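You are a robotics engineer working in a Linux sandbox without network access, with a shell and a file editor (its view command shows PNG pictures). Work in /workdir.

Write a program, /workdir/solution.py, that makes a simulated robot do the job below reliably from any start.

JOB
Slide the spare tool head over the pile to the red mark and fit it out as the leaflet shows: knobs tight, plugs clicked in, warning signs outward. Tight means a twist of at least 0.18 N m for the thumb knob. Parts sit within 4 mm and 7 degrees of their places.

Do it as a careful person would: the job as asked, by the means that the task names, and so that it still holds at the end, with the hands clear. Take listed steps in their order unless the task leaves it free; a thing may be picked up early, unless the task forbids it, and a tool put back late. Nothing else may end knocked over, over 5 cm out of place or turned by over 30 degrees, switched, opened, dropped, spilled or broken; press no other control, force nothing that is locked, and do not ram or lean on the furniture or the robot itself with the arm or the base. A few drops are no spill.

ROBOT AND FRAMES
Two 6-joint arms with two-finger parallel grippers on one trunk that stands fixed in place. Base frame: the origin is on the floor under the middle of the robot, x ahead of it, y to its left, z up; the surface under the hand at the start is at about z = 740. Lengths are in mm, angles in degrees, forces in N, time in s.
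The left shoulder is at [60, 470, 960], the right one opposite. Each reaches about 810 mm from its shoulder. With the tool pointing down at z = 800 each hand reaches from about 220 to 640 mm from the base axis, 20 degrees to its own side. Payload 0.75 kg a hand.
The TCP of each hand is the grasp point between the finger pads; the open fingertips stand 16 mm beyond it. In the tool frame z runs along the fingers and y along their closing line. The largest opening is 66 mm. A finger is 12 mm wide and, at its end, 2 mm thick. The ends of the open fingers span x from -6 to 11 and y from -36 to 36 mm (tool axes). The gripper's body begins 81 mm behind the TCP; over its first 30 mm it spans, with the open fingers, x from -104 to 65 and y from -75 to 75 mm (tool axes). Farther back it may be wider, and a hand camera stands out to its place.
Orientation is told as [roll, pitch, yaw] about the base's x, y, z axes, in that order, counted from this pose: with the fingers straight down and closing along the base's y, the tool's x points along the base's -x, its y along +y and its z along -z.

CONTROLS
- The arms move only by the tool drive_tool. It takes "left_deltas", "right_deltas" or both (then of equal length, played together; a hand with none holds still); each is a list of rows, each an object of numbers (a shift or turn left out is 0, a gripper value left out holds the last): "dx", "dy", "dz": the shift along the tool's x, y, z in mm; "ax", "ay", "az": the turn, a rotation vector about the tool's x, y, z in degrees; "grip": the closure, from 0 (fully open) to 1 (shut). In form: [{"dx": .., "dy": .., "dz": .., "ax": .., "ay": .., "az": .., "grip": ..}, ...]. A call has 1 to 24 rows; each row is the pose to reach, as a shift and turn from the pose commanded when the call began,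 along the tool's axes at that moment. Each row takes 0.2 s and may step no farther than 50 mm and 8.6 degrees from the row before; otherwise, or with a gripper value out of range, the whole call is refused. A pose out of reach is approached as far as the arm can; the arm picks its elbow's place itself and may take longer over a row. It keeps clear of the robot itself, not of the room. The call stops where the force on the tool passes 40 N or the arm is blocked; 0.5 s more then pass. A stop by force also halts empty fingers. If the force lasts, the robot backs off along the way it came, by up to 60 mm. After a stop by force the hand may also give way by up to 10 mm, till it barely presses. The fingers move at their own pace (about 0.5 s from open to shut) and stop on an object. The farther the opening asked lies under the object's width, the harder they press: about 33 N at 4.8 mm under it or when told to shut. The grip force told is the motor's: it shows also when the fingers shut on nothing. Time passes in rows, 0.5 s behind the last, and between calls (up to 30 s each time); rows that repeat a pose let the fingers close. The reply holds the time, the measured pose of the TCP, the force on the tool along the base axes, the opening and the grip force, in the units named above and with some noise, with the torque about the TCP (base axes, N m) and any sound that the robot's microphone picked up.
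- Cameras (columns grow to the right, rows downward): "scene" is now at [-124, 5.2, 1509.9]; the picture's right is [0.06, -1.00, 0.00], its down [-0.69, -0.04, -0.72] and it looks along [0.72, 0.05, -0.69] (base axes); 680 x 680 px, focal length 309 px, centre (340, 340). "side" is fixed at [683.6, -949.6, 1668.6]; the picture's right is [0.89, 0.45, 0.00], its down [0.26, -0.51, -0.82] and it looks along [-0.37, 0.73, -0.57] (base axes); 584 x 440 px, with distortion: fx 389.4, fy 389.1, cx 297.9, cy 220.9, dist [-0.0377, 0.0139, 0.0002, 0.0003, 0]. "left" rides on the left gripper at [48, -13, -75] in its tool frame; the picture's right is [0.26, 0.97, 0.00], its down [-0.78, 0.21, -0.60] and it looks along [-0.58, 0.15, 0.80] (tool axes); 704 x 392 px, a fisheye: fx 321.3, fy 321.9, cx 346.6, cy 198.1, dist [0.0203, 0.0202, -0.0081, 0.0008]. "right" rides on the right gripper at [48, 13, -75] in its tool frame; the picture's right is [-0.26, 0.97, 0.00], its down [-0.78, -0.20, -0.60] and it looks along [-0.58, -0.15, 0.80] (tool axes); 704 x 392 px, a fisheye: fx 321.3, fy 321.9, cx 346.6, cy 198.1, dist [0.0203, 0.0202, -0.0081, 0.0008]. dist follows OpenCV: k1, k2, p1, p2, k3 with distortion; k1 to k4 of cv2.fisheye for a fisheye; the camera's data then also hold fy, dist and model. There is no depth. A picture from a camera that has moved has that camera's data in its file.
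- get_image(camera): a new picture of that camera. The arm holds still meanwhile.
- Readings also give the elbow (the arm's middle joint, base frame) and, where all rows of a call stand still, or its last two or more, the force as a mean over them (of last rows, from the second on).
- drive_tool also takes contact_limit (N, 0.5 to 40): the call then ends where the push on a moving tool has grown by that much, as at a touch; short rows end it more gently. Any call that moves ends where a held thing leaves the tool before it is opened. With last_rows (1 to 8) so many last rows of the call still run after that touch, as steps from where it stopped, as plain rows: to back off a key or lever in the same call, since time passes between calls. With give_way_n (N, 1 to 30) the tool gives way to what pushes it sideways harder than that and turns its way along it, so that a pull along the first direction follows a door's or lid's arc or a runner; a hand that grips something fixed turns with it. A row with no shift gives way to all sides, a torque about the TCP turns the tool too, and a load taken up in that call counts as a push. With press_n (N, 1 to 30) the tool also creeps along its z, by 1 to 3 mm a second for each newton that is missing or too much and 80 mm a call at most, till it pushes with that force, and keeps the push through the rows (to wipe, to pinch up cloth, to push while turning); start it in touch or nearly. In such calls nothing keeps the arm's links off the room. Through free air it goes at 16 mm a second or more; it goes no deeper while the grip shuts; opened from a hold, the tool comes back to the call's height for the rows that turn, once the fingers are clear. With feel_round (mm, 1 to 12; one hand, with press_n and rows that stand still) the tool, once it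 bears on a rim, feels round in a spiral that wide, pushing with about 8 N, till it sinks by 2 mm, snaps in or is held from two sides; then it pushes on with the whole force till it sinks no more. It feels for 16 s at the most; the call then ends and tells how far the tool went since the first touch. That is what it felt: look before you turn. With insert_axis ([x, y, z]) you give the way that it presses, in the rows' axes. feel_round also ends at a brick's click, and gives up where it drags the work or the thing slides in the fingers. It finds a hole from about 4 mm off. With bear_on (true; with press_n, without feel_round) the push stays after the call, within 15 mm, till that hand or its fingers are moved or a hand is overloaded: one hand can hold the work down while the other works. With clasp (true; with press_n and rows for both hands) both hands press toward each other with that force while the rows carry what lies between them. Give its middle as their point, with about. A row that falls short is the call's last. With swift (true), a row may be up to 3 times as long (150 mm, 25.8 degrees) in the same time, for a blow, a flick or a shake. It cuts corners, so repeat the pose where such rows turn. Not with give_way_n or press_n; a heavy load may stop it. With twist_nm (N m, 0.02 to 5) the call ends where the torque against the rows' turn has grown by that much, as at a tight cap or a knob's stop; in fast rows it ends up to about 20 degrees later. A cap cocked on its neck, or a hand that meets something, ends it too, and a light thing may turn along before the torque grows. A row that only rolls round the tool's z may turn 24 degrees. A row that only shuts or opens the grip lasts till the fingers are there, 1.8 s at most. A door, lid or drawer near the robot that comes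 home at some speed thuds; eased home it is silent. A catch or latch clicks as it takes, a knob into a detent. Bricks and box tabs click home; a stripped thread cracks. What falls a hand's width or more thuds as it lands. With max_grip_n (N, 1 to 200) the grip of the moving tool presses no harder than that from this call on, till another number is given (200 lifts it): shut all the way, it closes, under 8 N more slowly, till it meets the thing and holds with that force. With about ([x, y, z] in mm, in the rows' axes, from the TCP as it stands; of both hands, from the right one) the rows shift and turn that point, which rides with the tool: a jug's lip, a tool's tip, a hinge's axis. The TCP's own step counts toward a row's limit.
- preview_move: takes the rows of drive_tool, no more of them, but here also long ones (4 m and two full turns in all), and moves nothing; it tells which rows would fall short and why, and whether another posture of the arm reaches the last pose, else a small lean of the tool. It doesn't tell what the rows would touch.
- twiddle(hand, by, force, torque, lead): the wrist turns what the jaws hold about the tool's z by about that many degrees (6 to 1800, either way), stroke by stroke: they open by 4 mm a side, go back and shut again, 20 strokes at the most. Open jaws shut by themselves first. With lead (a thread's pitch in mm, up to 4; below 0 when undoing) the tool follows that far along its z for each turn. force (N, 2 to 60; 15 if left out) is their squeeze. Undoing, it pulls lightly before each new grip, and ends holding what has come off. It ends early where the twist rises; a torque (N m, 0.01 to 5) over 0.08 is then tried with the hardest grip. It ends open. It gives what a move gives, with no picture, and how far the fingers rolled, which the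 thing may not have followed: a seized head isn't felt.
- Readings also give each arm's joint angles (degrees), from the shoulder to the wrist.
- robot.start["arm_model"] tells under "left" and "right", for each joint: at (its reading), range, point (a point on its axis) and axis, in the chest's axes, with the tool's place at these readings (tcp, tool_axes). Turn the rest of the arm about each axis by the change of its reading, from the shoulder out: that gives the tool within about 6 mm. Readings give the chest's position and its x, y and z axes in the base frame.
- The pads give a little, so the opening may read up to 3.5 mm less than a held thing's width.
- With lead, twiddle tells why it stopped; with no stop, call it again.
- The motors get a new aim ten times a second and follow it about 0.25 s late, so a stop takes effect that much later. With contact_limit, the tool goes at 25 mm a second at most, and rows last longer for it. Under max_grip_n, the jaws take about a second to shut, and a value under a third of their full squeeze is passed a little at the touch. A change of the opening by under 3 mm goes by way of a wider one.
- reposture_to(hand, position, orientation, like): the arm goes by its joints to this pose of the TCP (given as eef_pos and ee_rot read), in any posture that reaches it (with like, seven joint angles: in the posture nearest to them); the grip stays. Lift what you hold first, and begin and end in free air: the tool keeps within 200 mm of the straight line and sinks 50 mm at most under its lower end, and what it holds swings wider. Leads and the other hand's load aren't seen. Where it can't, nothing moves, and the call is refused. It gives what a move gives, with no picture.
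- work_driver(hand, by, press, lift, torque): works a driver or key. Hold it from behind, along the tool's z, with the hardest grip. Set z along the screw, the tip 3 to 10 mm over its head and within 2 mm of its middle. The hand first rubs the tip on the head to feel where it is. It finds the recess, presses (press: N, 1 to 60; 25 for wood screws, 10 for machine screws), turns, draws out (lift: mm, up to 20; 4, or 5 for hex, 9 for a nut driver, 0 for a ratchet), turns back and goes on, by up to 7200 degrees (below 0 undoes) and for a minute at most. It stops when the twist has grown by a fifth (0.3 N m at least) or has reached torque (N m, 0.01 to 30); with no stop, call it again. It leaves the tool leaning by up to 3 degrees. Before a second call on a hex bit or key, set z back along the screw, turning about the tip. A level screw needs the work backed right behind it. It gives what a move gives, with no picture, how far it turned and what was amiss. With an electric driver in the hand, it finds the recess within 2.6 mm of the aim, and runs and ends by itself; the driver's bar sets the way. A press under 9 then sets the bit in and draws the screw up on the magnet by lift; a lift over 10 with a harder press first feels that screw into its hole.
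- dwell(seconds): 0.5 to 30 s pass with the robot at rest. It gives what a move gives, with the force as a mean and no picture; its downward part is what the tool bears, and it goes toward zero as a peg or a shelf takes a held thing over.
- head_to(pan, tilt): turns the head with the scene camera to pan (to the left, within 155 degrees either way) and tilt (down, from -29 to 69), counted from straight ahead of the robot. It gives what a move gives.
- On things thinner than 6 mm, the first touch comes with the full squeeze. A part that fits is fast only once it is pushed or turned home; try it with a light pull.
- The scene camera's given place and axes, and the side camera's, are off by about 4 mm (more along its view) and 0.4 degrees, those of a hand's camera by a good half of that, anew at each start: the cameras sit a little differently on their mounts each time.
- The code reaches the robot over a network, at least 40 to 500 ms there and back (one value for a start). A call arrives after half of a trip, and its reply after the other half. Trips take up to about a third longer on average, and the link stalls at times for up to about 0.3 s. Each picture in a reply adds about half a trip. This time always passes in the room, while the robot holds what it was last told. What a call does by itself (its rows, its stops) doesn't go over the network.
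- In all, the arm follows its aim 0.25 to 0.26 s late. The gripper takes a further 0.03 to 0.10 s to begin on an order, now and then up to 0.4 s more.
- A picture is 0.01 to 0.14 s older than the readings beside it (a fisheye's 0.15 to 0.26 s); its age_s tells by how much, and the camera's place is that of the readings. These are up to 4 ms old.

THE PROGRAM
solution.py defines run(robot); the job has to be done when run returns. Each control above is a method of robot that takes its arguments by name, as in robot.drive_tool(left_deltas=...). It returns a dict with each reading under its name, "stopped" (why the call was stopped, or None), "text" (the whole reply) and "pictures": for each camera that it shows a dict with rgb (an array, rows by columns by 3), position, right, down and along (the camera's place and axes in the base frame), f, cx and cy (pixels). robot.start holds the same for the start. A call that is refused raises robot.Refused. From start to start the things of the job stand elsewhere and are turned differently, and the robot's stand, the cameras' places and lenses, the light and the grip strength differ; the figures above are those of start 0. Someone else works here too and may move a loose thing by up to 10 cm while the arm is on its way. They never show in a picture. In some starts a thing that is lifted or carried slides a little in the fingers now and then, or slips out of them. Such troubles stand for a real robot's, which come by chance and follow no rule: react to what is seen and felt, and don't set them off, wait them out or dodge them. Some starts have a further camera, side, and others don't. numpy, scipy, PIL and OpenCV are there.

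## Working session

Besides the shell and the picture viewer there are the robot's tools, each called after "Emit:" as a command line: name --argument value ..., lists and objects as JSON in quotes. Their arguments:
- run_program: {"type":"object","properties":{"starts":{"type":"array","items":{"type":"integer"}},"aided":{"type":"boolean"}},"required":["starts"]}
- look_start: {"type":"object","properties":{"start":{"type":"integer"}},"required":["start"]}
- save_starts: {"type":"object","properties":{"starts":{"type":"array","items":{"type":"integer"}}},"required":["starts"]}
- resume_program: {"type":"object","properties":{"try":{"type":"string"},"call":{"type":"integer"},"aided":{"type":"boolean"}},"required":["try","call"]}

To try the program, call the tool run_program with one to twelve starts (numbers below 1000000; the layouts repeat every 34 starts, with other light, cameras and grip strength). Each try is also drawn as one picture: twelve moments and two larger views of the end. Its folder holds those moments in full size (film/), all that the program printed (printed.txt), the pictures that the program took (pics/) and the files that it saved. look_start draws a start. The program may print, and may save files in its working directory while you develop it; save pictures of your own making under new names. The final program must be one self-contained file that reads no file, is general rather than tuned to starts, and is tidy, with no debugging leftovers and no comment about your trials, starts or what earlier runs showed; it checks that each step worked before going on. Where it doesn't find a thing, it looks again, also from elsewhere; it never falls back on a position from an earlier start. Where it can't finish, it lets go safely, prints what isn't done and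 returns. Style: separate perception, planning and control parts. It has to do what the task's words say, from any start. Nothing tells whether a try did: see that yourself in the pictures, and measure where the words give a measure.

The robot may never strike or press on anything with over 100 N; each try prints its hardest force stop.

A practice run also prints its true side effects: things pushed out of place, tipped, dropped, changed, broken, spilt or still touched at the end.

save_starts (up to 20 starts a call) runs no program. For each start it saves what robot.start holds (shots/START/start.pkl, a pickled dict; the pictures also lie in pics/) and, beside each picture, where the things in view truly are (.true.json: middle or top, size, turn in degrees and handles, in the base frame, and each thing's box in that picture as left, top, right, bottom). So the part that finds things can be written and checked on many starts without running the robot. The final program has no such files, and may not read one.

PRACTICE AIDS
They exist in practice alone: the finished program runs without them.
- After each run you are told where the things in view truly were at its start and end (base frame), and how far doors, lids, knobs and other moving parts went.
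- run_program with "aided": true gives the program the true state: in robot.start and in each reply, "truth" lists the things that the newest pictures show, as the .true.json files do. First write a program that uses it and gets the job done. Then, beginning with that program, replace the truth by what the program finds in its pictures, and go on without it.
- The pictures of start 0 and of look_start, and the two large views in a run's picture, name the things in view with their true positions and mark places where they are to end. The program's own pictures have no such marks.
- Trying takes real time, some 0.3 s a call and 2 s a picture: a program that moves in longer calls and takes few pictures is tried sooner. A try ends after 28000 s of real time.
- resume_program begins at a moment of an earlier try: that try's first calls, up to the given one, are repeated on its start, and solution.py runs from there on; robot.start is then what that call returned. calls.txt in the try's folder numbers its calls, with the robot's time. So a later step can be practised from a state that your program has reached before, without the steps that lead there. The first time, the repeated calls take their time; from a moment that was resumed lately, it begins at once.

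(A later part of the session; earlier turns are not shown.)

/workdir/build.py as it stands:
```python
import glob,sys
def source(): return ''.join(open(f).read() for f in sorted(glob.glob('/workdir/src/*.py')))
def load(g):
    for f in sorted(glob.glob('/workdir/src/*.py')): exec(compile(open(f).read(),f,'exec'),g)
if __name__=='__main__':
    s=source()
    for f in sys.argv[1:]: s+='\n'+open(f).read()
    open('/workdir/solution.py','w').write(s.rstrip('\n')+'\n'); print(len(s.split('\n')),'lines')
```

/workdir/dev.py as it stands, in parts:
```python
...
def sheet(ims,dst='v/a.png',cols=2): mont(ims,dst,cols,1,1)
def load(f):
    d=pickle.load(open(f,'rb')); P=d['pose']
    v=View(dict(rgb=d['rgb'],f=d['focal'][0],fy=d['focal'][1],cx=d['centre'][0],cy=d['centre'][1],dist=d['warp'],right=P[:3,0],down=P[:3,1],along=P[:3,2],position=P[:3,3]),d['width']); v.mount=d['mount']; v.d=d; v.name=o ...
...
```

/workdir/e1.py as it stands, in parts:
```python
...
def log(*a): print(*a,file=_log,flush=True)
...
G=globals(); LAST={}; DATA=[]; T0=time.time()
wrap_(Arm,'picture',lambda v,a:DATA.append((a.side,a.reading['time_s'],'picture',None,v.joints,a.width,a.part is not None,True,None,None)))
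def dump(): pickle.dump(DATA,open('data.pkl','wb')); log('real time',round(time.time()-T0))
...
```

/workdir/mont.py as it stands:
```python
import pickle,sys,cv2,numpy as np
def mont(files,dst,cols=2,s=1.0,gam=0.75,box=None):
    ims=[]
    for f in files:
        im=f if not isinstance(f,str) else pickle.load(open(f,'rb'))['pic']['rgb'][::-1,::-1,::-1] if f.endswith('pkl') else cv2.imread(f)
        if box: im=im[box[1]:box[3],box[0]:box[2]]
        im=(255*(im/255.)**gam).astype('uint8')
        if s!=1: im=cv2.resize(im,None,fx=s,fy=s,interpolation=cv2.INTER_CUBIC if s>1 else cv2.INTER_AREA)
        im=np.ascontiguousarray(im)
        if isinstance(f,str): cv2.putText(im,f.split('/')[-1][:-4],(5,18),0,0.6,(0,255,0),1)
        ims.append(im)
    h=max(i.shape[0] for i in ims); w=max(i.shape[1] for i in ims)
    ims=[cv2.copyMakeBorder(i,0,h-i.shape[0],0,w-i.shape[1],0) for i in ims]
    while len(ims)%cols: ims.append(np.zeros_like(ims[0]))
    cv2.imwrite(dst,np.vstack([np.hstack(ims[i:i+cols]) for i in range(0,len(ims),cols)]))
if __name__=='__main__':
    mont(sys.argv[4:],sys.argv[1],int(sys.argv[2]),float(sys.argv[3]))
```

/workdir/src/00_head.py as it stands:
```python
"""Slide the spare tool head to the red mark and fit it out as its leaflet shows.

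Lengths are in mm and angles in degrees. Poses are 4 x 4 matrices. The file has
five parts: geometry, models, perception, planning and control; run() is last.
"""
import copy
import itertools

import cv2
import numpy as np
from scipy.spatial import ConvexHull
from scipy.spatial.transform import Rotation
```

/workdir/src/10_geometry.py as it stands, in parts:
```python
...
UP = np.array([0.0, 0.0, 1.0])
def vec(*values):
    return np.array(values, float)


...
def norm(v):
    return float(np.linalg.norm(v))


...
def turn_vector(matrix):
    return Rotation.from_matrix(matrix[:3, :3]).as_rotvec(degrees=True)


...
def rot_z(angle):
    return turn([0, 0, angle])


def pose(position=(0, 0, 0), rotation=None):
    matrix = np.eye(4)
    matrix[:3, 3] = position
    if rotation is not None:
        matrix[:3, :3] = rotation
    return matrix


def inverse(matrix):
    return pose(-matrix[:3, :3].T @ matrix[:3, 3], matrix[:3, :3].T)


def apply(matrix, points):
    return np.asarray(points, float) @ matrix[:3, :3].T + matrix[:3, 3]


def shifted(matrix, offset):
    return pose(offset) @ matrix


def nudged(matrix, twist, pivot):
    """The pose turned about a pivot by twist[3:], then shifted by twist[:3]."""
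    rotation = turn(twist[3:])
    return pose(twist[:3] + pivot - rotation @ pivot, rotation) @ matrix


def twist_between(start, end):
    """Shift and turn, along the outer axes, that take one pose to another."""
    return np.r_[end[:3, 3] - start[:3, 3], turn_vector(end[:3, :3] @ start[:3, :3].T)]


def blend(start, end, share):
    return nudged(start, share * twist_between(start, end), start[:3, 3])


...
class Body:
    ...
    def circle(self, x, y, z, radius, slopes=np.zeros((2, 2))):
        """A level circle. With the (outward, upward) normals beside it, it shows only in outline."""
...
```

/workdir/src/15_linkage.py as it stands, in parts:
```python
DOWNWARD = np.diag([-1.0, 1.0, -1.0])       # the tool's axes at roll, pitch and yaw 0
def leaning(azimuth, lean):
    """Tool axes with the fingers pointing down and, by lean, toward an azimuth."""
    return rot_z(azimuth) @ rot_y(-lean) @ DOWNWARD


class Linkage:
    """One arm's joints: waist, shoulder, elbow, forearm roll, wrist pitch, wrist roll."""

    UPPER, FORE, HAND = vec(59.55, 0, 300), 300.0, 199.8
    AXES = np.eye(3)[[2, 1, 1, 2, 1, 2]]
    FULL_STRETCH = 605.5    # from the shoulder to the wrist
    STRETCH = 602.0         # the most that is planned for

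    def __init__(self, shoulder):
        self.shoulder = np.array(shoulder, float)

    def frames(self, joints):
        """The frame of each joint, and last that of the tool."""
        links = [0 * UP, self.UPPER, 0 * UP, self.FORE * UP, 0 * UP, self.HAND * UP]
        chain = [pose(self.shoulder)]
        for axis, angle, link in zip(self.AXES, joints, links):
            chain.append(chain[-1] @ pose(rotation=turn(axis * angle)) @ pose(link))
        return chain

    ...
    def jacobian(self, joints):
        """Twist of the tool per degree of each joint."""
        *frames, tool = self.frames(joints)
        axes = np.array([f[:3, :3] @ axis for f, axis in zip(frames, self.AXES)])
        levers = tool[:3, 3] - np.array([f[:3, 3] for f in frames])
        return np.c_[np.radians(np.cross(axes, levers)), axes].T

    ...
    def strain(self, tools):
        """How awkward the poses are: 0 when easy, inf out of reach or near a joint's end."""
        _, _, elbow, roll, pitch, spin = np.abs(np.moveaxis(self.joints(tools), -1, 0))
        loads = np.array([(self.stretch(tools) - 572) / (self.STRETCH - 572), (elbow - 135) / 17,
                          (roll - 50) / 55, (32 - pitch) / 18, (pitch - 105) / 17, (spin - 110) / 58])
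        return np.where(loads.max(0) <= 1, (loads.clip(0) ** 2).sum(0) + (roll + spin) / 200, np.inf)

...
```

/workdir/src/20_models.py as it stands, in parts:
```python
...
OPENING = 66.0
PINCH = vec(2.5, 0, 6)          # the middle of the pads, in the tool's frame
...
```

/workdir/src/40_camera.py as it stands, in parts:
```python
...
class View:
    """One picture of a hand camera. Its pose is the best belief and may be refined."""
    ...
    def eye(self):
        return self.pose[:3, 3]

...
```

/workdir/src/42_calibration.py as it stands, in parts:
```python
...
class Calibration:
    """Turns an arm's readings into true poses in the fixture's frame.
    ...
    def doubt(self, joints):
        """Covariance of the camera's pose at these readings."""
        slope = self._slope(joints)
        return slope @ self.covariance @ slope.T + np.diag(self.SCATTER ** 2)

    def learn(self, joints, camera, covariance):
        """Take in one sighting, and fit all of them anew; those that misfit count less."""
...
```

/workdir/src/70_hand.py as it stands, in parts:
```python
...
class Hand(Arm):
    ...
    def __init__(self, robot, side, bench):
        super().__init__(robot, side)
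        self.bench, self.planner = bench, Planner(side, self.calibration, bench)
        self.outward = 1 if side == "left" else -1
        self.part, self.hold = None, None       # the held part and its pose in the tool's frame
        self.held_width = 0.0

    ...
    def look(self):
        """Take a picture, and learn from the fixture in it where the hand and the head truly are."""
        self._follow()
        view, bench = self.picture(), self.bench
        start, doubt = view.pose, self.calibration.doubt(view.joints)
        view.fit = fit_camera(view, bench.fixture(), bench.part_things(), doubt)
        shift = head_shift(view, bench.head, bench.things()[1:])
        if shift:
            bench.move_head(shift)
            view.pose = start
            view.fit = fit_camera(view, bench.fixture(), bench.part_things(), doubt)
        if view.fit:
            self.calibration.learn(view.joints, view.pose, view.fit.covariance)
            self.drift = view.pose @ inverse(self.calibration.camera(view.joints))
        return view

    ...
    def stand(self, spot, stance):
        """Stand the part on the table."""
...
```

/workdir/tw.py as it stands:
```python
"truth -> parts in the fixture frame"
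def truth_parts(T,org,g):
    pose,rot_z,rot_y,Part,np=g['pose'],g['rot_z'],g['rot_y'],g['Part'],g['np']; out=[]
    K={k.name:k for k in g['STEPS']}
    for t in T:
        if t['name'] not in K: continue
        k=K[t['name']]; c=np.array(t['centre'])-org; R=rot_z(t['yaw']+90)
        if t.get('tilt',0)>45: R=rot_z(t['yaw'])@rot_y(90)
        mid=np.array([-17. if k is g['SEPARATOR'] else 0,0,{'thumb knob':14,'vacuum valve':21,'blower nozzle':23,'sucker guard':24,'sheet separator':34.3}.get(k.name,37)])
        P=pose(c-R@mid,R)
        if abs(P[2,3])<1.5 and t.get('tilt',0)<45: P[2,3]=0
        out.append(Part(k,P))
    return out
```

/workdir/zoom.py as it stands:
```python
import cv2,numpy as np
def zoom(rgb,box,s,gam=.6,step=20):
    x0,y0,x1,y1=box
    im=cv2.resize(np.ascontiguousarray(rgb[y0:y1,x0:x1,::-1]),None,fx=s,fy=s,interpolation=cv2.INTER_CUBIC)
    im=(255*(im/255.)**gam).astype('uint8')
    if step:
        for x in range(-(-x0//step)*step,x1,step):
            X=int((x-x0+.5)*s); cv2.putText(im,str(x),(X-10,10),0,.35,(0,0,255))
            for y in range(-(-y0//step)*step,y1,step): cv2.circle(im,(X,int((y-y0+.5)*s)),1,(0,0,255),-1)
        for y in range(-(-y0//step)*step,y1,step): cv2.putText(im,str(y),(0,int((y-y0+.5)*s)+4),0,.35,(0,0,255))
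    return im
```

Emit:
run_program --starts '[10,3]' --aided true

```text
start 10: the program ran to its end; ended at 252 s after 168 calls; force stops 0; side effects: none; picture: runs/023_start10/film.png
truly, at the start (base frame, mm): lifting sucker middle [322.0, 340.0, 777.0], turned 90.0 degrees; forwarding sucker middle [534.0, 221.0, 777.0], turned 113.0 degrees; sheet separator middle [514.0, -511.0, 774.0], turned 38.0 degrees; rear guide middle [495.0, -290.0, 777.0], turned -90.0 degrees; lifting sucker middle [332.0, 148.0, 777.0], turned -138.0 degrees; forwarding sucker middle [455.0, 494.0, 777.0], turned 134.0 degrees; sheet separator middle [333.0, -161.0, 774.0], turned -176.0 degrees; rear guide middle [495.0, -380.0, 777.0], turned -90.0 degrees; sucker guard middle [565.0, -335.0, 764.0], turned -90.0 degrees; blower nozzle middle [291.0, 268.0, 763.0], turned -2.0 degrees; thumb knob middle [640.0, -373.0, 754.0], turned -20.0 degrees; blower nozzle middle [391.0, 182.0, 763.0], turned -4.0 degrees; thumb knob middle [396.0, -297.0, 754.0], turned 36.0 degrees; vacuum valve middle [330.0, -21.0, 761.0], turned -146.0 degrees; spare tool head middle [489.0, 21.0, 836.0], slid to 0.0 (shut 0.0, open 40.0)
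truly, at the end (base frame, mm): lifting sucker middle [322.0, 340.0, 777.0], turned 90.0 degrees; forwarding sucker middle [534.0, 221.0, 777.0], turned 113.0 degrees; sheet separator middle [514.0, -511.0, 774.0], turned 38.0 degrees; rear guide middle [495.0, -290.0, 777.0], turned -90.0 degrees; lifting sucker middle [332.0, 148.0, 777.0], turned -138.0 degrees; forwarding sucker middle [455.0, 494.0, 777.0], turned 134.0 degrees; sheet separator middle [333.0, -161.0, 774.0], turned -176.0 degrees; rear guide middle [495.0, -380.0, 777.0], turned -90.0 degrees; sucker guard middle [565.0, -335.0, 764.0], turned -90.0 degrees; blower nozzle middle [291.0, 268.0, 763.0], turned -2.0 degrees; thumb knob middle [640.0, -373.0, 754.0], turned -20.0 degrees; blower nozzle middle [391.0, 182.0, 763.0], turned -4.0 degrees; thumb knob middle [396.0, -297.0, 754.0], turned 36.0 degrees; vacuum valve middle [330.0, -21.0, 761.0], turned -146.0 degrees; red ink can middle [850.0, 510.0, 786.0], turned -101.0 degrees; pack of circlips middle [850.0, -530.0, 760.0], turned -112.0 degrees
truly, parts that move: spare tool head slides from 0 (shut) to 40 (open) mm: 0 at the start, 0 to 0 on the way, 0 at the end

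start 3: the program ran to its end; ended at 279 s after 168 calls; force stops 0; side effects: none; picture: runs/023_start3/film.png
truly, at the start (base frame, mm): lifting sucker middle [617.0, 461.0, 777.0], turned 50.0 degrees; forwarding sucker middle [361.0, 309.0, 777.0], turned -110.0 degrees; sheet separator middle [550.0, -385.0, 774.0], turned 166.0 degrees; rear guide middle [495.0, -190.0, 777.0], turned -90.0 degrees; lifting sucker middle [349.0, 248.0, 777.0], turned 58.0 degrees; forwarding sucker middle [300.0, 419.0, 777.0], turned 42.0 degrees; sheet separator middle [615.0, -229.0, 774.0], turned 45.0 degrees; rear guide middle [495.0, -280.0, 777.0], turned -90.0 degrees; sucker guard middle [565.0, -235.0, 764.0], turned -90.0 degrees; blower nozzle middle [718.0, 262.0, 763.0], turned 41.0 degrees; thumb knob middle [375.0, -34.0, 754.0], turned -107.0 degrees; blower nozzle middle [662.0, 303.0, 763.0], turned -125.0 degrees; thumb knob middle [336.0, -92.0, 754.0], turned -98.0 degrees; vacuum valve middle [289.0, 121.0, 761.0], turned -164.0 degrees; spare tool head middle [489.0, 121.0, 836.0], slid to 0.0 (shut 0.0, open 40.0); leaflet middle [768.0, 8.0, 873.0], turned -92.0 degrees
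truly, at the end (base frame, mm): lifting sucker middle [617.0, 461.0, 777.0], turned 50.0 degrees; forwarding sucker middle [361.0, 309.0, 777.0], turned -110.0 degrees; sheet separator middle [550.0, -385.0, 774.0], turned 166.0 degrees; rear guide middle [495.0, -190.0, 777.0], turned -90.0 degrees; lifting sucker middle [349.0, 248.0, 777.0], turned 58.0 degrees; forwarding sucker middle [300.0, 419.0, 777.0], turned 42.0 degrees; sheet separator middle [615.0, -229.0, 774.0], turned 45.0 degrees; rear guide middle [495.0, -280.0, 777.0], turned -90.0 degrees; sucker guard middle [565.0, -235.0, 764.0], turned -90.0 degrees; blower nozzle middle [718.0, 262.0, 763.0], turned 41.0 degrees; thumb knob middle [375.0, -34.0, 754.0], turned -107.0 degrees; blower nozzle middle [662.0, 303.0, 763.0], turned -125.0 degrees; thumb knob middle [336.0, -92.0, 754.0], turned -98.0 degrees; vacuum valve middle [289.0, 121.0, 761.0], turned -164.0 degrees; red ink can middle [850.0, 610.0, 786.0], turned -101.0 degrees; pack of springs middle [860.0, 470.0, 760.0], turned -82.0 degrees
truly, parts that move: spare tool head slides from 0 (shut) to 40 (open) mm: 0 at the start, 0 to 0 on the way, 0 at the end
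```

```bash
cd /workdir && cat > j4.py <<'EOF'
from dev import *
ims=[]
for run in('023_start10','023_start3'):
  D=pickle.load(open(f'runs/{run}/id.pkl','rb'))
  for side,d in(('left',420),('left',560),('right',560),('right',660)):
    R=[r for r in D if r[0]==side and r[1]==d]; aim=np.array([r[2] for r in R]); q=np.array([r[3] for r in R])
    cr=np.array([r[4]-r[3] for r in R if r[4] is not None]); print(run,side,d,'creep',np.abs(cr).mean(0),'lead lo',np.percentile(aim-q,5,0),'hi',np.percentile(aim-q,95,0))
    if run!='023_start10' or side!='left': continue
    for j in range(6):
        im=np.full((330,330,3),255,np.uint8); x=aim[:,j]-aim[:,j].mean(); y=q[:,j]-aim[:,j].mean(); s=140/max(np.ptp(x)/2,np.ptp(y)/2); P=np.c_[165+(x-(x.max()+x.min())/2)*s,165-(y-(y.max()+y.min())/2)*s].astype(int)
        cv2.polylines(im,[P],False,(0,0,200),1,cv2.LINE_AA); [cv2.circle(im,tuple(p),2,(200,0,0),-1) for p in P]; cv2.putText(im,f'{d} j{j} span {np.ptp(x):.2f}',(5,15),0,.5,(0,0,0)); ims.append(im)
sheet([ims[i] for i in(0,1,2,4,6,7,8,10)],cols=4)
EOF
python j4.py
```

```text
023_start10 left 420 creep [0.02 0.06 0.13 0.   0.04 0.03] lead lo [-0.11 -2.24 -0.84 -0.15 -0.45 -0.2 ] hi [ 0.3  -0.21  0.29  0.03  0.22  0.26]
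023_start10 left 560 creep [0.02 0.06 0.13 0.01 0.1  0.05] lead lo [-0.18 -2.21 -0.93 -0.06 -0.61 -0.28] hi [ 0.15 -0.32  0.35  0.15  0.19  0.1 ]
023_start10 right 560 creep [0.02 0.05 0.11 0.01 0.08 0.02] lead lo [-0.22 -2.44 -0.94 -0.02 -0.66 -0.42] hi [ 0.06 -0.53  0.55  0.21  0.06 -0.04]
023_start10 right 660 creep [0.03 0.07 0.15 0.07 0.07 0.07] lead lo [-0.23 -3.05 -1.13 -0.13 -0.5  -0.44] hi [ 0.14 -0.28  0.27  0.26  0.29  0.07]
023_start3 left 420 creep [0.01 0.04 0.11 0.01 0.06 0.03] lead lo [-0.22 -1.98 -1.03  0.05 -0.25 -0.54] hi [ 0.17 -0.11  0.05  0.31  0.42 -0.03]
023_start3 left 560 creep [0.02 0.04 0.12 0.02 0.07 0.04] lead lo [-0.21 -2.23 -0.96 -0.06 -0.55 -0.22] hi [ 0.23 -0.37  0.34  0.2   0.3   0.19]
023_start3 right 560 creep [0.02 0.04 0.1  0.01 0.04 0.04] lead lo [-0.18 -2.51 -0.78 -0.24 -0.82  0.02] hi [ 0.24 -0.56  0.84  0.   -0.04  0.48]
023_start3 right 660 creep [0.02 0.09 0.12 0.03 0.09 0.05] lead lo [-0.15 -3.07 -1.2  -0.14 -0.65 -0.03] hi [ 0.2  -0.36  0.35  0.18  0.25  0.4 ]
```

View /workdir/v/a.png

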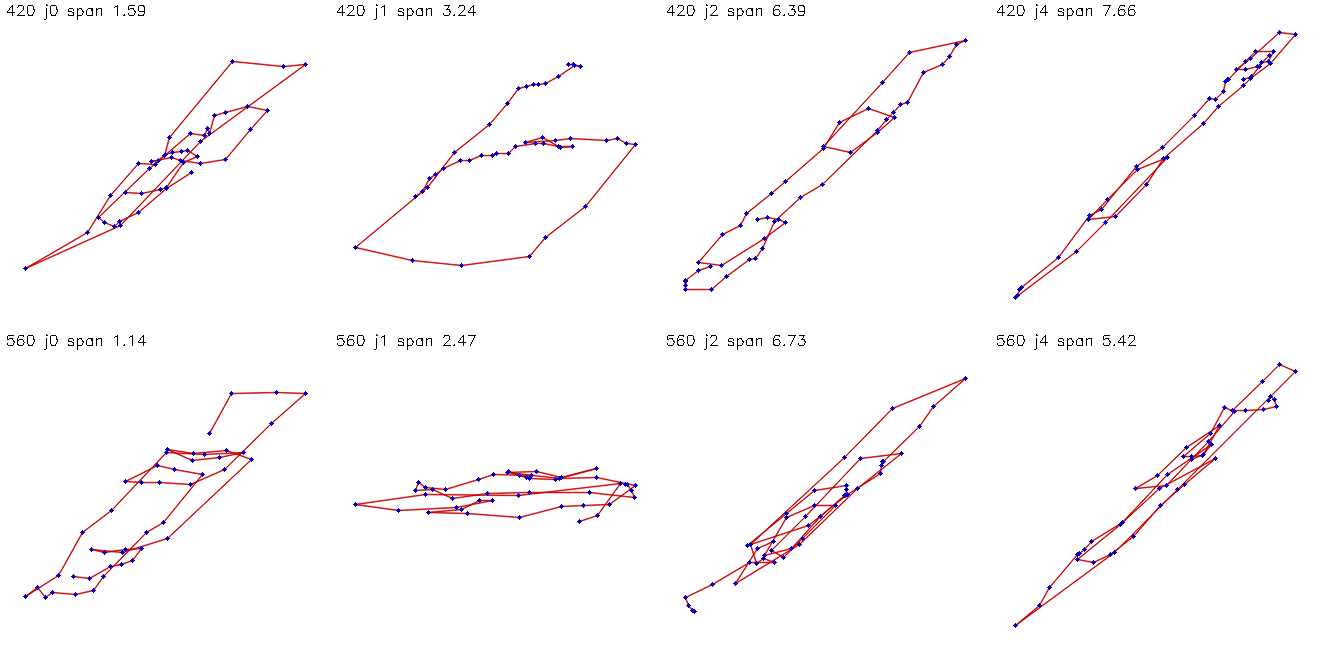

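```bash
cd /workdir && cat > j5.py <<'EOF'
from dev import *
from scipy.optimize import least_squares
L=Linkage((0,0,0)); S=[]
for run in('023_start10','023_start3'):
  D=pickle.load(open(f'runs/{run}/id.pkl','rb'))
  for side in('left','right'):
    for d in(420,560,660):
      R=[r for r in D if r[0]==side and r[1]==d]; out=[]
      for r in R:
          F=L.frames(r[3]); rad=rot_z(r[3][0])[:,0]; e,w,t=(F[i][:3,3]@rad/1000 for i in(2,4,6)); J=L.jacobian(r[3])
          out.append((r[2],r[3],r[4],e,-J[2]*np.degrees(.001),J[:3]))
      S.append((d,out))
def model(p,ret=False):
    E=[];B=[]
    for d,R in S:
        bias=np.zeros(6); q=None; Eb=[]
        for i,(aim,q1,q2,e,lv,J) in enumerate(R):
            lead=-vec(0,p[0]*lv[1]+p[1]*e,p[2]*lv[2],0,p[3]*lv[4],0); play=vec(p[4],p[5]+p[6]*lv[1]+p[18]*e,p[7]+p[19]*lv[2],p[8],p[9],p[10]); k=vec(p[11],p[12],p[13],p[14],p[15],p[16])
            if q is not None:
                c=aim-lead-bias; pred=(q+k*(c-q)).clip(c-play,c+play)
                if i>3: E.append(np.r_[J@(pred-q1),2*(pred-q1)])
                off=aim-lead-q1; slip=np.abs(c-q)>play+.05
                bias=np.where(slip,bias+p[17]*(off-np.sign(c-q)*play-bias),bias).clip(off-play,off+play); Eb.append(bias)
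            q=q1 if q2 is None else q2
        B.append(np.mean(Eb[8:],0))
    return (np.array(E),np.array(B)) if ret else np.r_[np.ravel(E),3*np.ravel(B)]
p0=np.r_[2.5,0,.9,2.5,.19,.2,1.6,.6,.1,.38,.22,.07,.03,.12,.1,.1,.1,.8,0,0]
E,B=model(p0,1); print(E.std(0)); r=least_squares(model,p0,diff_step=.03,x_scale=np.abs(p0)+.2,loss='soft_l1',max_nfev=25); print(r.x); E,B=model(r.x,1); print(E.std(0),np.percentile(np.linalg.norm(E[:,:2],axis=1),[50,90,98])); print(B.std(0),B.mean(0)); print([ (d,R[5][3].round(2),R[5][4][[1,2,4]]) for d,R in S[:3]])
EOF
python j5.py
```

```text
[0.59 0.51 1.42 0.11 0.21 0.53 0.07 0.38 0.13]
[ 3.01 -0.32  0.78  1.22  0.19  0.14  2.11  0.63  0.19  0.27  0.19  0.18  0.02  0.25 -0.02  0.31  0.14  0.51 -0.67 -0.3 ]
[0.48 0.44 1.3  0.1  0.22 0.49 0.09 0.3  0.12] [0.43 1.04 1.47]
[0.05 0.09 0.11 0.06 0.11 0.18] [-0.01  0.12 -0.06  0.01 -0.06 -0.04]
[(420, np.float64(0.09), array([0.42, 0.33, 0.03])), (560, np.float64(0.21), array([0.55, 0.35, 0.05])), (660, np.float64(0.25), array([0.67, 0.41, 0.12]))]
```

```bash
cd /workdir && python - <<'EOF'
from dev import *
D=pickle.load(open('runs/023_start10/id.pkl','rb')); R=[r for r in D if r[0]=='left' and r[1]==560]
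for a,b in zip(R[:30],R[1:]):
    q0=a[3] if a[4] is None else a[4]
    print('daim',(b[2]-a[2])[[1,2,4]],'dq',(b[3]-q0)[[1,2,4]],'lead',(b[2]-b[3])[[1,2,4]],'' if b[4] is None else (b[4]-b[3])[[1,2,4]])
EOF
```

```text
daim [ 0.16 -0.4   0.24] dq [ 0.06 -0.17  0.12] lead [-0.38 -0.65 -0.12] 
daim [ 0.2  -0.51  0.31] dq [ 0.28 -0.84  0.56] lead [-0.46 -0.32 -0.37] 
daim [-0.9   1.54 -0.64] dq [-0.1   0.93 -0.42] lead [-1.26  0.29 -0.58] 
daim [-0.82  1.39 -0.57] dq [ 0.    1.35 -0.55] lead [-2.08  0.33 -0.6 ] [-0.04  0.11 -0.07]
daim [-0.62  1.05 -0.43] dq [-0.04  0.73 -0.19] lead [-2.62  0.54 -0.77] 
daim [ 0.38 -0.99  0.61] dq [-0.05 -0.11  0.06] lead [-2.19 -0.34 -0.21] 
daim [ 0.51 -1.32  0.81] dq [ 0.03 -1.39  0.87] lead [-1.7  -0.27 -0.27] 
daim [ 0.32 -0.82  0.5 ] dq [ 0.06 -0.83  0.57] lead [-1.44 -0.26 -0.35] 
daim [-0.11  0.31 -0.19] dq [-0.   -0.17  0.07] lead [-1.55  0.22 -0.61] [-0.09  0.17 -0.28]
daim [-0.16  0.44 -0.28] dq [ 0.01  0.31 -0.22] lead [-1.63  0.18 -0.4 ] 
daim [-0.29  0.8  -0.51] dq [-0.03  0.78 -0.45] lead [-1.89  0.2  -0.45] 
daim [ 0.35 -0.5   0.15] dq [-0.    0.01 -0.  ] lead [-1.54 -0.31 -0.3 ] 
daim [ 0.46 -0.67  0.21] dq [-0.04 -0.28  0.02] lead [-1.04 -0.7  -0.11] 
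daim [ 0.37 -0.54  0.17] dq [ 0.1  -0.92  0.22] lead [-0.77 -0.32 -0.16] [ 0.05 -0.1   0.05]
daim [ 0.19  0.65 -0.84] dq [-0.03  0.26 -0.63] lead [-0.6   0.17 -0.42] 
daim [ 0.23  0.7  -0.93] dq [ 0.    0.78 -0.98] lead [-0.37  0.09 -0.37] 
daim [ 0.23  0.59 -0.82] dq [ 0.17  0.49 -0.66] lead [-0.31  0.19 -0.52] 
daim [-0.34  0.02  0.31] dq [ 0.07 -0.01 -0.07] lead [-0.72  0.22 -0.15] 
daim [-0.33  0.01  0.32] dq [-0.01  0.15  0.16] lead [-1.05  0.09  0.01] [-0.04  0.25 -0.1 ]
daim [-0.46  0.    0.45] dq [ 0.09 -0.15  0.46] lead [-1.55 -0.01  0.11] 
daim [ 0.25 -0.78  0.52] dq [ 0.01 -0.11  0.6 ] lead [-1.31 -0.68  0.04] 
daim [ 0.22 -0.67  0.45] dq [-0.05 -0.55  0.4 ] lead [-1.04 -0.8   0.09] 
daim [ 0.31 -0.92  0.61] dq [ 0.07 -0.78  0.5 ] lead [-0.8  -0.94  0.2 ] 
daim [-0.37  1.46 -1.09] dq [-0.1   0.49 -0.59] lead [-1.07  0.03 -0.31] [0.04 0.05 0.01]
daim [-0.23  0.94 -0.71] dq [-0.03  0.68 -0.65] lead [-1.3   0.23 -0.38] 
daim [-0.18  0.78 -0.6 ] dq [ 0.07  0.5  -0.37] lead [-1.55  0.51 -0.61] 
daim [ 0.09  0.04 -0.13] dq [-0.03  0.19 -0.16] lead [-1.43  0.36 -0.58] 
daim [ 0.07  0.03 -0.1 ] dq [-0.02  0.11 -0.09] lead [-1.34  0.28 -0.58] 
daim [ 0.04  0.01 -0.05] dq [ 0.01 -0.01 -0.01] lead [-1.32  0.3  -0.63] [-0.04  0.14 -0.1 ]
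daim [-0.34  0.87 -0.53] dq [ 0.04  0.69 -0.54] lead [-1.66  0.33 -0.52] 
```

```bash
cd /workdir && sed -n '100,116p' runs/021_start3/log.txt | cut -c1-110; echo; sed -n '196,211p' runs/021_start1/log.txt | cut -c1-110; echo; sed -n '300,322p' runs/021_start3/log.txt | cut -c1-110; echo; sed -n '85,104p' runs/021_start1/log.txt | cut -c1-110
```

```text
    stroke 11 0.03 [0.27, -0.09, 0.12] [-14.5, -23.8, 4.3] [ 2.2 -1.2  3.6]
   [58] seated [ 0.1 -0.2  0.4 -0.2 -0.1  0. ] z 105.4 0.75 132 cam 0.69
    stroke 1 0.02 [0.35, -0.08, 0.07] [-14.2, -21.3, 1.4] [ 2.5 -1.9 -0.2]
    stroke 11 0.02 [0.36, -0.09, 0.1] [-15.7, -26.1, 1.7] [ 2.4 -2.6 -0.5]
   [59] seated [ 0.1 -0.3  0.4 -0.1 -0.1  0. ] z 105.1 0.75 133 cam 0.67
    stroke 1 0.01 [0.15, 0.0, 0.07] [-5.0, -9.0, 5.2] [ 2.5 -0.7  0.8]
    stroke 11 0.01 [0.28, -0.08, 0.1] [-13.4, -23.1, 2.0] [ 2.1 -1.6  0.9]
   [60] seated [ 0.1 -0.2  0.4 -0.2  0.  -0. ] z 104.7 0.76 133 cam 0.69
    stroke 1 0.12 [0.15, 0.08, 0.1] [-11.1, -14.2, 2.9] [ 2.  -1.2 -2. ]
    stroke 11 0.11 [0.39, -0.12, 0.13] [-15.5, -26.1, 0.4] [ 1.6 -1.8 -2.3]
   [61] seated [ 0.1 -0.2  0.4 -0.2 -0.  -0. ] z 104.2 0.76 115 cam 0.69
    stroke 1 -0.03 [-0.28, 0.35, 0.03] [5.1, 3.2, 8.7] [ 2.3 -1.8 -2.1]
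    stroke 11 0.03 [0.33, -0.11, 0.15] [-14.4, -25.1, 0.5] [ 1.7 -2.9 -2.1]
   [62] seated [ 0.1 -0.1  0.3 -0.  -0.1  0. ] z 103.8 0.8 115 cam 0.69
    stroke 1 0.07 [0.26, -0.1, 0.15] [-14.7, -20.7, 4.2] [ 2.2 -1.   0.6]
    stroke 11 0.17 [0.2, -0.08, 0.26] [-15.5, -25.1, 0.9] [ 2.3 -2.1 -1.7]
  tight False [('sheet se', '[ -77. -130.   69.]', -91.0, 0), ('sheet se', '[-75.  43.  69.]', -90.0, 3), ('th

    stroke 11 0.02 [-0.16, -0.31, 0.16] [0.6, -1.7, 2.4] [-3.3  6.5 -5.5]
   [86] seated [ 0.1 -0.2 -2.4  1.8 -0.4  0. ] z 209.3 0.14 126 cam 0.73
    stroke 1 0.03 [-0.15, -0.29, 0.09] [-16.8, 17.1, -5.8] [ 0.   2.2 -4.2]
    stroke 11 0.06 [-0.1, -0.29, 0.16] [-7.7, 5.7, -0.6] [-4.1  5.9 -5.2]
   [87] seated [ 0.1  0.   0.2 -0.6 -0.6  0. ] z 208.9 0.13 136 cam 0.75
    stroke 1 -0.0 [-0.18, -0.25, 0.11] [-18.3, 17.1, -6.8] [ 1.6  0.4 -2.6]
    stroke 11 -0.03 [-0.1, -0.27, 0.13] [-1.1, -1.1, 2.8] [-3.1  5.3 -3.1]
   [88] seated [ 0.1 -0.1 -0.3  1.8  0.9  0. ] z 207.9 0.18 129 cam 0.73
    stroke 1 -0.04 [-0.1, -0.29, 0.07] [-18.7, 16.1, -5.7] [ 1.8  0.1 -2.9]
    stroke 11 0.04 [-0.12, -0.31, 0.19] [0.2, -0.7, 3.6] [-3.3  4.6 -3.2]
   [89] seated [ 0.1 -0.4 -0.6  1.9  0.6  0. ] z 206.7 0.17 131 cam 0.74
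    stroke 1 -0.02 [-0.23, -0.22, 0.08] [-18.9, 16.8, -4.9] [ 0.7  1.1 -2.9]
    stroke 11 -0.02 [-0.11, -0.27, 0.14] [-8.0, 5.8, -0.5] [-4.3  5.5 -6.8]
   [90] seated [ 0.2 -0.1  1.8  0.3 -1.9  0. ] z 207.9 0.15 137 cam 0.74
    stroke 1 0.03 [-0.16, -0.29, 0.1] [-18.1, 16.4, -5.2] [ 1.2  1.1 -4.5]
    stroke 11 0.04 [-0.12, -0.2, 0.11] [0.6, -1.3, 2.9] [-2.2  2.8 -6.1]

== sucker guard 0 right 1 lean 40 40 t 669.6
   [139] pre [-0.3  1.7 -0.1  0.1  0.2 -0.1] 0.71 119 cam (0.54, 122)
   [140] pre [ 0.1 -0.5  0.4  0.2  0.1  0.1] 0.76 142 cam None
   [141] held [ 1.5  0.5 -1.2  0.3 -0.6 -0.1] 0.89 118 cam None w 3.0
   [142] held [ 0.5  0.1 -0.7  0.   1.5  0.3] 0.74 117 cam 0.75 w 3.0
   [143] held [-0.1  0.   0.2  0.  -0.1 -0. ] 0.78 113 cam 0.79 w 3.0
   settle [ 0.   0.  16.9] [0.7 1.1 1.8] False
   [144] held [ 0.  -0.   0.  -0.   0.4  0. ] 0.74 118 cam 0.76 w 3.0
   settle [ 0.   0.  16.9] [1.1 1.6 4.3] False
   tip to [0.  0.  7.9] [ 1.6  1.8 13.2] [15.4, 15.6, 4.0]
   [145] held [-0.   0.   0.  -0.2  0.1  0. ] 0.73 114 cam 0.78 w 3.0
   tip to [ 0.   0.  17.9] [ 2.8  1.8 22.5] [-17.1, -16.5, -2.3]
   settle [ 0.   0.  16.9] [-0.1 -0.8 -1.3] False
   [146] held [ 0.6  0.2 -1.2  0.2 -0.4 -0. ] 0.74 117 cam 0.78 w 3.0
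   settle [ 0.   0.  16.9] [0.1 0.1 0.6] True
   tip to [0.  0.  7.9] [ 1.7  1.5 12.6] [16.9, 16.1, 6.2]
   [147] held [ 0.   0.  -0.1 -0.3 -0.4 -0.1] 0.75 116 cam 0.77 w 3.0
   tip to [ 0.   0.  17.9] [ 2.2  0.2 19.2] [-17.2, -17.9, -3.1]
   settle [ 1.   0.  16.9] [0.  0.2 1.3] False
   [148] held [-0.4 -0.3  0.8  0.2 -1.8  0.2] 0.79 116 cam 0.75 w 3.0
   settle [ 1.   0.  16.9] [0.9 1.4 3. ] False
   tip to [1.  0.  7.9] [ 1.7  1.5 12.5] [17.6, 17.3, 3.1]
   [149] held [-0.2  0.1  0.1  0.   1.8  0.2] 0.76 116 cam 0.78 w 3.0

   [45] pre [-0.6 -0.4 -0.1 -0.1 -0.1 -0. ] 0.74 139 cam (0.65, 587)
   [46] pre [ 0.2  0.2 -0.4 -0.1  0.   0. ] 0.81 135 cam (0.76, 237)
   [47] held [ 1.3  0.2 -0.2  1.   0.5 -0.4] 0.76 117 cam 0.7 w 28.2
   [48] held [ 0.1 -0.   0.2  0.   0.2 -0. ] 0.77 117 cam 0.72 w 28.2
   settle [ 0.   0.  14.8] [ 0.1  0.1 -0.3] True
   [49] held [ 0.  0.  0. -0.  0.  0.] 0.75 117 cam 0.73 w 28.2
   settle [ 0.   0.  14.8] [ 0.1  0.1 -0.2] True
   tip to [0.  0.  5.8] [-0.3  1.1 11.3] [13.8, 15.1, 10.5]
   [50] held [ 0. -0. -0.  0.  0. -0.] 0.75 117 cam 0.77 w 28.2
   tip to [ 0.   0.  15.8] [ 1.7  1.5 16.9] [-17.9, -20.5, -2.6]
   settle [ 0.   0.  14.8] [-2.7 -0.6 -1.9] False
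   [51] held [ 0.1  0.   0.   0.  -1.4  0. ] 0.73 117 cam 0.74 w 28.2
   settle [ 0.   0.  14.8] [1.6 2.  3. ] False
   tip to [0.  0.  5.8] [ 0.6  1.1 11.4] [14.9, 16.9, 8.7]
   [52] held [ 0. -0. -0. -0.  0.  0.] 0.72 117 cam 0.74 w 28.2
   tip to [ 0.   0.  15.8] [ 2.3  1.3 17.3] [-17.9, -21.6, -2.7]
   settle [ 1.   0.  14.8] [-0.8  1.   0.6] False
   [53] held [ 0.  0. -0. -0.  0.  0.] 0.74 117 cam 0.73 w 28.2
   settle [ 1.   0.  14.8] [1.7 2.3 1.1] False
   tip to [1.  0.  5.8] [ 4.2  0.4 11.3] [13.6, 16.2, 9.5]
```

```bash
cd /workdir && cat > src/60_arm.py <<'EOF'


# =============================================================================
# Control: one arm
# =============================================================================

class Trouble(Exception):
    """Something did not go as planned; the step may be tried again."""


class Arm:
    """Moves one arm in the fixture's frame, allowing for the sag and play of its joints.

    A joint rests while its aim lies within its play of a certain lead over it, and is
    dragged along beyond that. Within the play it creeps slowly toward the middle.
    """

    SAG = vec(0, 2.65, 0.8, 0, 1.5, 0)                  # degrees per metre of lever
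    PLAY, PLAY_BY_LEVER = vec(0.19, 0.1, 0.52, 0.15, 0.28, 0.2), vec(0, 1.8, 0, 0, 0, 0)
    CREEP = vec(0.07, 0.02, 0.11, 0.04, 0.11, 0.07)     # share of the way to the middle, per second
    STIFFNESS = vec(100, 280, 500, 20, 55, 20)          # N m per radian

    def __init__(self, robot, side):
        self.robot, self.side = robot, side
        self.outward = 1 if side == "left" else -1
        self.linkage = Linkage(vec(*robot.start["chest position"]) + robot.start["arm_model"][side]["point"][1])
        self._note(robot.start)
        camera = View(robot.start["pictures"][side]).read_pose
        mount = pose((47.6, -12.8 * self.outward, -75), self.read_tool[:3, :3].T @ camera[:3, :3])
        self.camera_offset = camera[:3, 3] - apply(self.read_tool, mount[:3, 3])
        self.calibration = Calibration(self.linkage, mount)
        self.command = self.read_tool       # the pose that the robot was last told, in its base frame
        self.bias = np.zeros(6)             # what the last moves added to the joints' leads
        self.drift = np.eye(4)              # what the last picture added to the calibration
        self.closure = 0.0
        self.clicked = False                # whether a click was heard since this was last reset

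    # -- readings ----------------------------------------------------------------

    def _note(self, reading):
        self.reading = reading
        self.joints, self.read_at = self.linkage.joints(self.read_tool), time.process_time()

    def read(self, name):
        return self.reading[f"{self.side}_{name}"]

    @property
    def read_tool(self):
        axes = Rotation.from_euler("xyz", self.read("ee_rot"), degrees=True).as_matrix() @ DOWNWARD
        return pose(self.read("eef_pos"), axes)

    @property
    def tool(self):
        return self.drift @ self.calibration.tool(self.joints)

    @property
    def width(self):
        return self.read("width")

    @property
    def twist(self):
        """The torque that the hand gives about its own axis, in N m."""
        return -float(self.read("moment") @ self.read_tool[:3, 2])

    def picture(self):
        """A view from the hand's camera, posed by the calibration."""
        view = View(self.robot.get_image(camera=self.side)["pictures"][self.side], self.width)
        flange = shifted(view.read_pose, -self.camera_offset) @ inverse(self.calibration.read_mount)
        self.joints, self.read_at = self.linkage.joints(flange), time.process_time()
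        view.pose = self.drift @ self.calibration.camera(self.joints)
        view.mount = self.calibration.seen_mount
        return view

    # -- the joints' sag and play ------------------------------------------------

    def _slack(self, joints, force=0 * UP):
        """How far each joint's aim leads it at rest under a force, and its play about that."""
        levers = self.linkage.jacobian(joints)[:3] * np.degrees(0.001)
        give = np.degrees(force @ levers / self.STIFFNESS)
        return self.SAG * levers[2] + give, self.PLAY - self.PLAY_BY_LEVER * levers[2]

    def _aim(self, joints, sense=0.0, force=0 * UP):
        """The command under which the joints, moving in this sense, come to rest here."""
        lead, play = self._slack(joints, force)
        return self.linkage.tool(joints + lead + play * sense)

    def _learn_bias(self, before, commands):
        """A joint that the last row dragged along shows where the edge of its play is."""
        lead, play = self._slack(self.joints)
        middles = self.linkage.joints(np.array(commands)) - lead - self.bias
        for middle in middles:
            before = before.clip(middle - play, middle + play)
        miss, strain = before - self.joints, middles[-1] - self.joints
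        if np.abs(miss).max() < 1.0:
            gain = 0.6 * miss * (np.abs(middles[-1] - before) > 0.99 * play)
            self.bias = (self.bias + gain.clip(strain - play, strain + play)).clip(-0.5, 0.5)

    def _joints_for(self, tools):
        return self.calibration.joints(inverse(self.drift) @ np.array(tools))

    # -- commands ----------------------------------------------------------------

    def drive(self, aims, **options):
        """Run through the commands, a row or more for each. False if the robot stopped short."""
        poses, last, before = [], self.command, self.joints
        longest = 3 if options.get("swift") else 1
        for aim in aims:
            step = twist_between(last, aim)
            count = 1 + int(max(norm(step[:3]) / 49, norm(step[3:]) / 8.5) / longest)
            poses += [blend(last, aim, (i + 1) / count) for i in range(count)]
            last = aim
        while poses:
            count = 8 if longest > 1 and norm(twist_between(self.command, poses[:8][-1])[3:]) > 100 else 24
            steps = [inverse(self.command) @ p for p in poses[:count]]
            rows = [dict(zip(("dx", "dy", "dz", "ax", "ay", "az", "grip"),
                             map(float, np.r_[step[:3, 3], turn_vector(step), self.closure])))
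                    for step in steps]
            self._note(self.robot.drive_tool(**{f"{self.side}_deltas": rows}, **options))
            self.clicked |= any(line.startswith("heard") and ("snap" in line or "click" in line)
                                for line in self.reading["text"].splitlines())
            if self.reading["stopped"] or "out of reach" in self.reading["text"]:
                self.command = self.read_tool
                return False
            self.command, poses = poses[:count][-1], poses[count:]
        self._learn_bias(before, aims)
        return True

    def anchor(self, tool):
        """Go to a pose by the joints; from then on the command is known."""
        self.command = self._aim(self._joints_for(tool))
        angles = Rotation.from_matrix(self.command[:3, :3] @ DOWNWARD).as_euler("xyz", degrees=True)
        self._note(self.robot.reposture_to(hand=self.side, position=self.command[:3, 3].tolist(),
                                           orientation=angles.tolist(), like=self.read("joint angles")))

    def travel(self, tools, force=0 * UP, swift=False):
        """Pass through the poses, joint by joint, bearing down with a force."""
        aims, last = [], self.joints
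        for joints in self._joints_for(tools):
            change = joints - last
            sweep = self.linkage.jacobian(last + change / 2) @ change
            count = 1 + int(max(norm(sweep[:3]) / 45, norm(sweep[3:]) / (22 if swift else 8.3)))
            sense = (change / 0.1).clip(-1, 1)
            aims += [self._aim(last + change * (i + 1) / count, sense, force) for i in range(count)]
            last = joints
        return self.drive(aims + aims[-1:], swift=swift)

    def line(self, goal, pace=12.0):
        """Go to a pose in a straight line."""
        start = self.tool
        count = 1 + int(norm(goal[:3, 3] - start[:3, 3]) / pace)
        return self.travel([blend(start, goal, (i + 1) / count) for i in range(count)])

    def glide(self, shift, point=PINCH, pace=8.0):
        """Shift a point of the tool in a straight line, and leave the commanded turn as it is.

        This is the arm's steadiest motion. The rows are found by trying them on the
        model of the joints.
        """
        command, joints, start = self.command, self.joints, apply(self.tool, point)
        lead, play = self._slack(joints)
        strain = self.linkage.joints(command) - lead - self.bias - joints
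        joints = joints + strain.clip(-play, play) * self.CREEP * min(4.0, time.process_time() - self.read_at + 0.4)
        aims, count = [], 1 + int(norm(shift) / pace)
        for i in range(count):
            for _ in range(60):
                middle = self.linkage.joints(command) - lead - self.bias
                rest = (joints + (middle - joints) * self.CREEP / count).clip(middle - play, middle + play)
                miss = start + shift * (i + 1) / count - apply(self.drift @ self.calibration.tool(rest), point)
                if norm(miss) < 0.08 or self.linkage.stretch(command) > self.linkage.FULL_STRETCH:
                    break
                command = shifted(command, 0.45 * miss @ self.calibration.stand[:3, :3])
            aims.append(command)
            joints = rest
        return self.drive(aims)

    def settle(self, goal, point, slack, tries=3):
        """Glide till a point of the tool is within slack (along x, y and z) of the goal."""
        for _ in range(tries):
            miss = goal - apply(self.tool, point)
            if norm(miss / slack) <= 1:
                return
            if not self.glide(miss, point):
                raise Trouble(f"the {self.side} hand met something")

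    def press(self, force, rows=3):
        """Bear on what the tool touches with about this force; 0 takes all strain off the joints."""
        sense = np.sign(force @ self.linkage.jacobian(self.joints)[:3])
        aim = self._aim(self.joints, sense, force)
        return self.drive([blend(self.command, aim, min(1.0, (i + 1) / 2)) for i in range(rows)])

    def set_opening(self, width, squeeze=None):
        """Open or shut the fingers where the hand stands."""
        self.closure = float(np.clip(1 - width / OPENING, 0, 1))
        options = {"max_grip_n": squeeze} if squeeze else {}
        self.drive([self.command] * 2, **options)
EOF
python - <<'EOF'
def sub(f,a,b,n=1):
    s=open(f).read(); assert a in s,(f,a); open(f,'w').write(s.replace(a,b,n))
sub('src/00_head.py','import itertools\n','import itertools\nimport time\n')
sub('src/70_hand.py','        self.outward = 1 if side == "left" else -1\n','')
sub('src/70_hand.py','self.calibration.doubt(view.joints)','self.calibration.doubt(self.joints)')
sub('src/70_hand.py','learn(view.joints,','learn(self.joints,')
sub('src/70_hand.py','camera(view.joints))','camera(self.joints))')
sub('e1.py',"None,v.joints,a.width","None,a.joints,a.width")
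sub('src/15_linkage.py','''        _, _, elbow, roll, pitch, spin = np.abs(np.moveaxis(self.joints(tools), -1, 0))
        loads = np.array([(self.stretch(tools) - 572) / (self.STRETCH - 572), (elbow - 135) / 17,
                          (roll - 50) / 55, (32 - pitch) / 18, (pitch - 105) / 17, (spin - 110) / 58])
        return np.where(loads.max(0) <= 1, (loads.clip(0) ** 2).sum(0) + (roll + spin) / 200, np.inf)''','''        _, shoulder, elbow, *wrist = np.moveaxis(self.joints(tools), -1, 0)
        roll, pitch, spin = np.abs(wrist)
        stretch = (self.stretch(tools) - 545) / (self.STRETCH - 545)
        loads = np.array([stretch, stretch, stretch, (shoulder - 55) / 13, (elbow - 135) / 17, (roll - 50) / 55,
                          (32 - pitch) / 18, (pitch - 105) / 17, (spin - 110) / 58])
        return np.where(loads.max(0) <= 1, (loads.clip(0) ** 2).sum(0) + (roll + spin) / 200, np.inf)''')
sub('src/15_linkage.py','FULL_STRETCH = 605.5 ','FULL_STRETCH = 605.4 ')
EOF
cat > e4.py <<'EOF'
def run(robot):
    rng=np.random.default_rng(1); A=[Arm(robot,s) for s in('left','right')]; tip=vec(-15,0,55)
    for a,sg in zip(A,(1,-1)):
      a.anchor(pose((400,sg*470,1000),leaning(0,10)))
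      for D,lean,z in((420,10,900),(560,15,900),(660,35,900),(640,22,900)):
        E=[];F=[]
        for rep in range(4):
            T=pose((60+D*np.cos(np.radians(15)),sg*(470+D*np.sin(np.radians(15))),z),leaning(sg*15+rng.uniform(-25,25),lean))
            a.travel([shifted(T,(-20,0,40)),shifted(T,8*UP)]); g=apply(T,tip)+np.r_[rng.normal(size=2),0]; e=[apply(a.tool,tip)-apply(shifted(T,8*UP),tip)]
            robot.dwell(seconds=1); a._note(robot.dwell(seconds=.5)); c=time.process_time()
            while time.process_time()<c+1: pass
            for h in(6,3,.5,-5):
                a.glide(g+h*UP-apply(a.tool,tip),tip,3); e.append(apply(a.tool,tip)-g-h*UP)
            E.append(e)
        E=np.array(E); log(a.side,D,lean,round(float(a.linkage.stretch(T))),'lat',np.sqrt((E[...,:2]**2).sum(2).mean(0)),'max',np.linalg.norm(E[...,:2],axis=2).max(0),'z',np.sqrt((E[...,2]**2).mean(0)),'bias',a.bias)
    a.travel([pose((500,-470,950),leaning(0,0))]); t=a.reading['time_s']; T=a.tool
    r=a.travel([nudged(T,vec(0,0,0,0,0,k),T[:3,3]) for k in(70,140)],swift=True); r=a.travel([nudged(T,vec(0,0,0,0,0,k),T[:3,3]) for k in(70,0,-70,-140)],swift=True); log(r,a.reading['time_s']-t,twist_between(nudged(T,vec(0,0,0,0,0,-140),T[:3,3]),a.tool))
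EOF
python build.py e1.py e4.py
```

```text
1849 lines
```

Emit:
run_program --starts '[10]' --aided true

```text
start 10: the program crashed; ended at 4 s after 2 calls; force stops 0; side effects: none; picture: runs/024_start10/film.png
truly, at the start (base frame, mm): lifting sucker middle [322.0, 340.0, 777.0], turned 90.0 degrees; forwarding sucker middle [534.0, 221.0, 777.0], turned 113.0 degrees; sheet separator middle [514.0, -511.0, 774.0], turned 38.0 degrees; rear guide middle [495.0, -290.0, 777.0], turned -90.0 degrees; lifting sucker middle [332.0, 148.0, 777.0], turned -138.0 degrees; forwarding sucker middle [455.0, 494.0, 777.0], turned 134.0 degrees; sheet separator middle [333.0, -161.0, 774.0], turned -176.0 degrees; rear guide middle [495.0, -380.0, 777.0], turned -90.0 degrees; sucker guard middle [565.0, -335.0, 764.0], turned -90.0 degrees; blower nozzle middle [291.0, 268.0, 763.0], turned -2.0 degrees; thumb knob middle [640.0, -373.0, 754.0], turned -20.0 degrees; blower nozzle middle [391.0, 182.0, 763.0], turned -4.0 degrees; thumb knob middle [396.0, -297.0, 754.0], turned 36.0 degrees; vacuum valve middle [330.0, -21.0, 761.0], turned -146.0 degrees; spare tool head middle [489.0, 21.0, 836.0], slid to 0.0 (shut 0.0, open 40.0)
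truly, at the end (base frame, mm): lifting sucker middle [322.0, 340.0, 777.0], turned 90.0 degrees; forwarding sucker middle [534.0, 221.0, 777.0], turned 113.0 degrees; sheet separator middle [514.0, -511.0, 774.0], turned 38.0 degrees; rear guide middle [495.0, -290.0, 777.0], turned -90.0 degrees; lifting sucker middle [332.0, 148.0, 777.0], turned -138.0 degrees; forwarding sucker middle [455.0, 494.0, 777.0], turned 134.0 degrees; sheet separator middle [333.0, -161.0, 774.0], turned -176.0 degrees; rear guide middle [495.0, -380.0, 777.0], turned -90.0 degrees; sucker guard middle [565.0, -335.0, 764.0], turned -90.0 degrees; blower nozzle middle [291.0, 268.0, 763.0], turned -2.0 degrees; thumb knob middle [640.0, -373.0, 754.0], turned -20.0 degrees; blower nozzle middle [391.0, 182.0, 763.0], turned -4.0 degrees; thumb knob middle [396.0, -297.0, 754.0], turned 36.0 degrees; vacuum valve middle [330.0, -21.0, 761.0], turned -146.0 degrees; spare tool head middle [489.0, 21.0, 836.0], slid to 0.0 (shut 0.0, open 40.0); red ink can middle [850.0, 510.0, 786.0], turned -101.0 degrees
truly, parts that move: spare tool head slides from 0 (shut) to 40 (open) mm: 0 at the start, 0 to 0 on the way, 0 at the end
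Traceback (most recent call last):
  File "solution.py", line 1840, in run
    a.travel([shifted(T,(-20,0,40)),shifted(T,8*UP)]); g=apply(T,tip)+np.r_[rng.normal(size=2),0]; e=[apply(a.tool,tip)-apply(shifted(T,8*UP),tip)]
    ~~~~~~~~^^^^^^^^^^^^^^^^^^^^^^^^^^^^^^^^^^^^^^^^^
  File "solution.py", line 1447, in travel
    return self.drive(aims + aims[-1:], swift=swift)
           ~~~~~~~~~~^^^^^^^^^^^^^^^^^^^^^^^^^^^^^^^
  File "solution.py", line 1772, in g
    r=f(*a,**k); after(r,*a,**k); return r
                 ~~~~~^^^^^^^^^^
  File "solution.py", line 1786, in _drive
    s=snd(a.reading); DATA.append((a.side,a.reading['time_s'],sys._getframe(2).f_code.co_name,a.linkage.joints(np.array(x[0])),a.joints,a.width,a.part is not None,r,a.read('wrist_force'),a.read('moment')))
                                                                                                                                                ^^^^^^
AttributeError: 'Arm' object has no attribute 'part'
```

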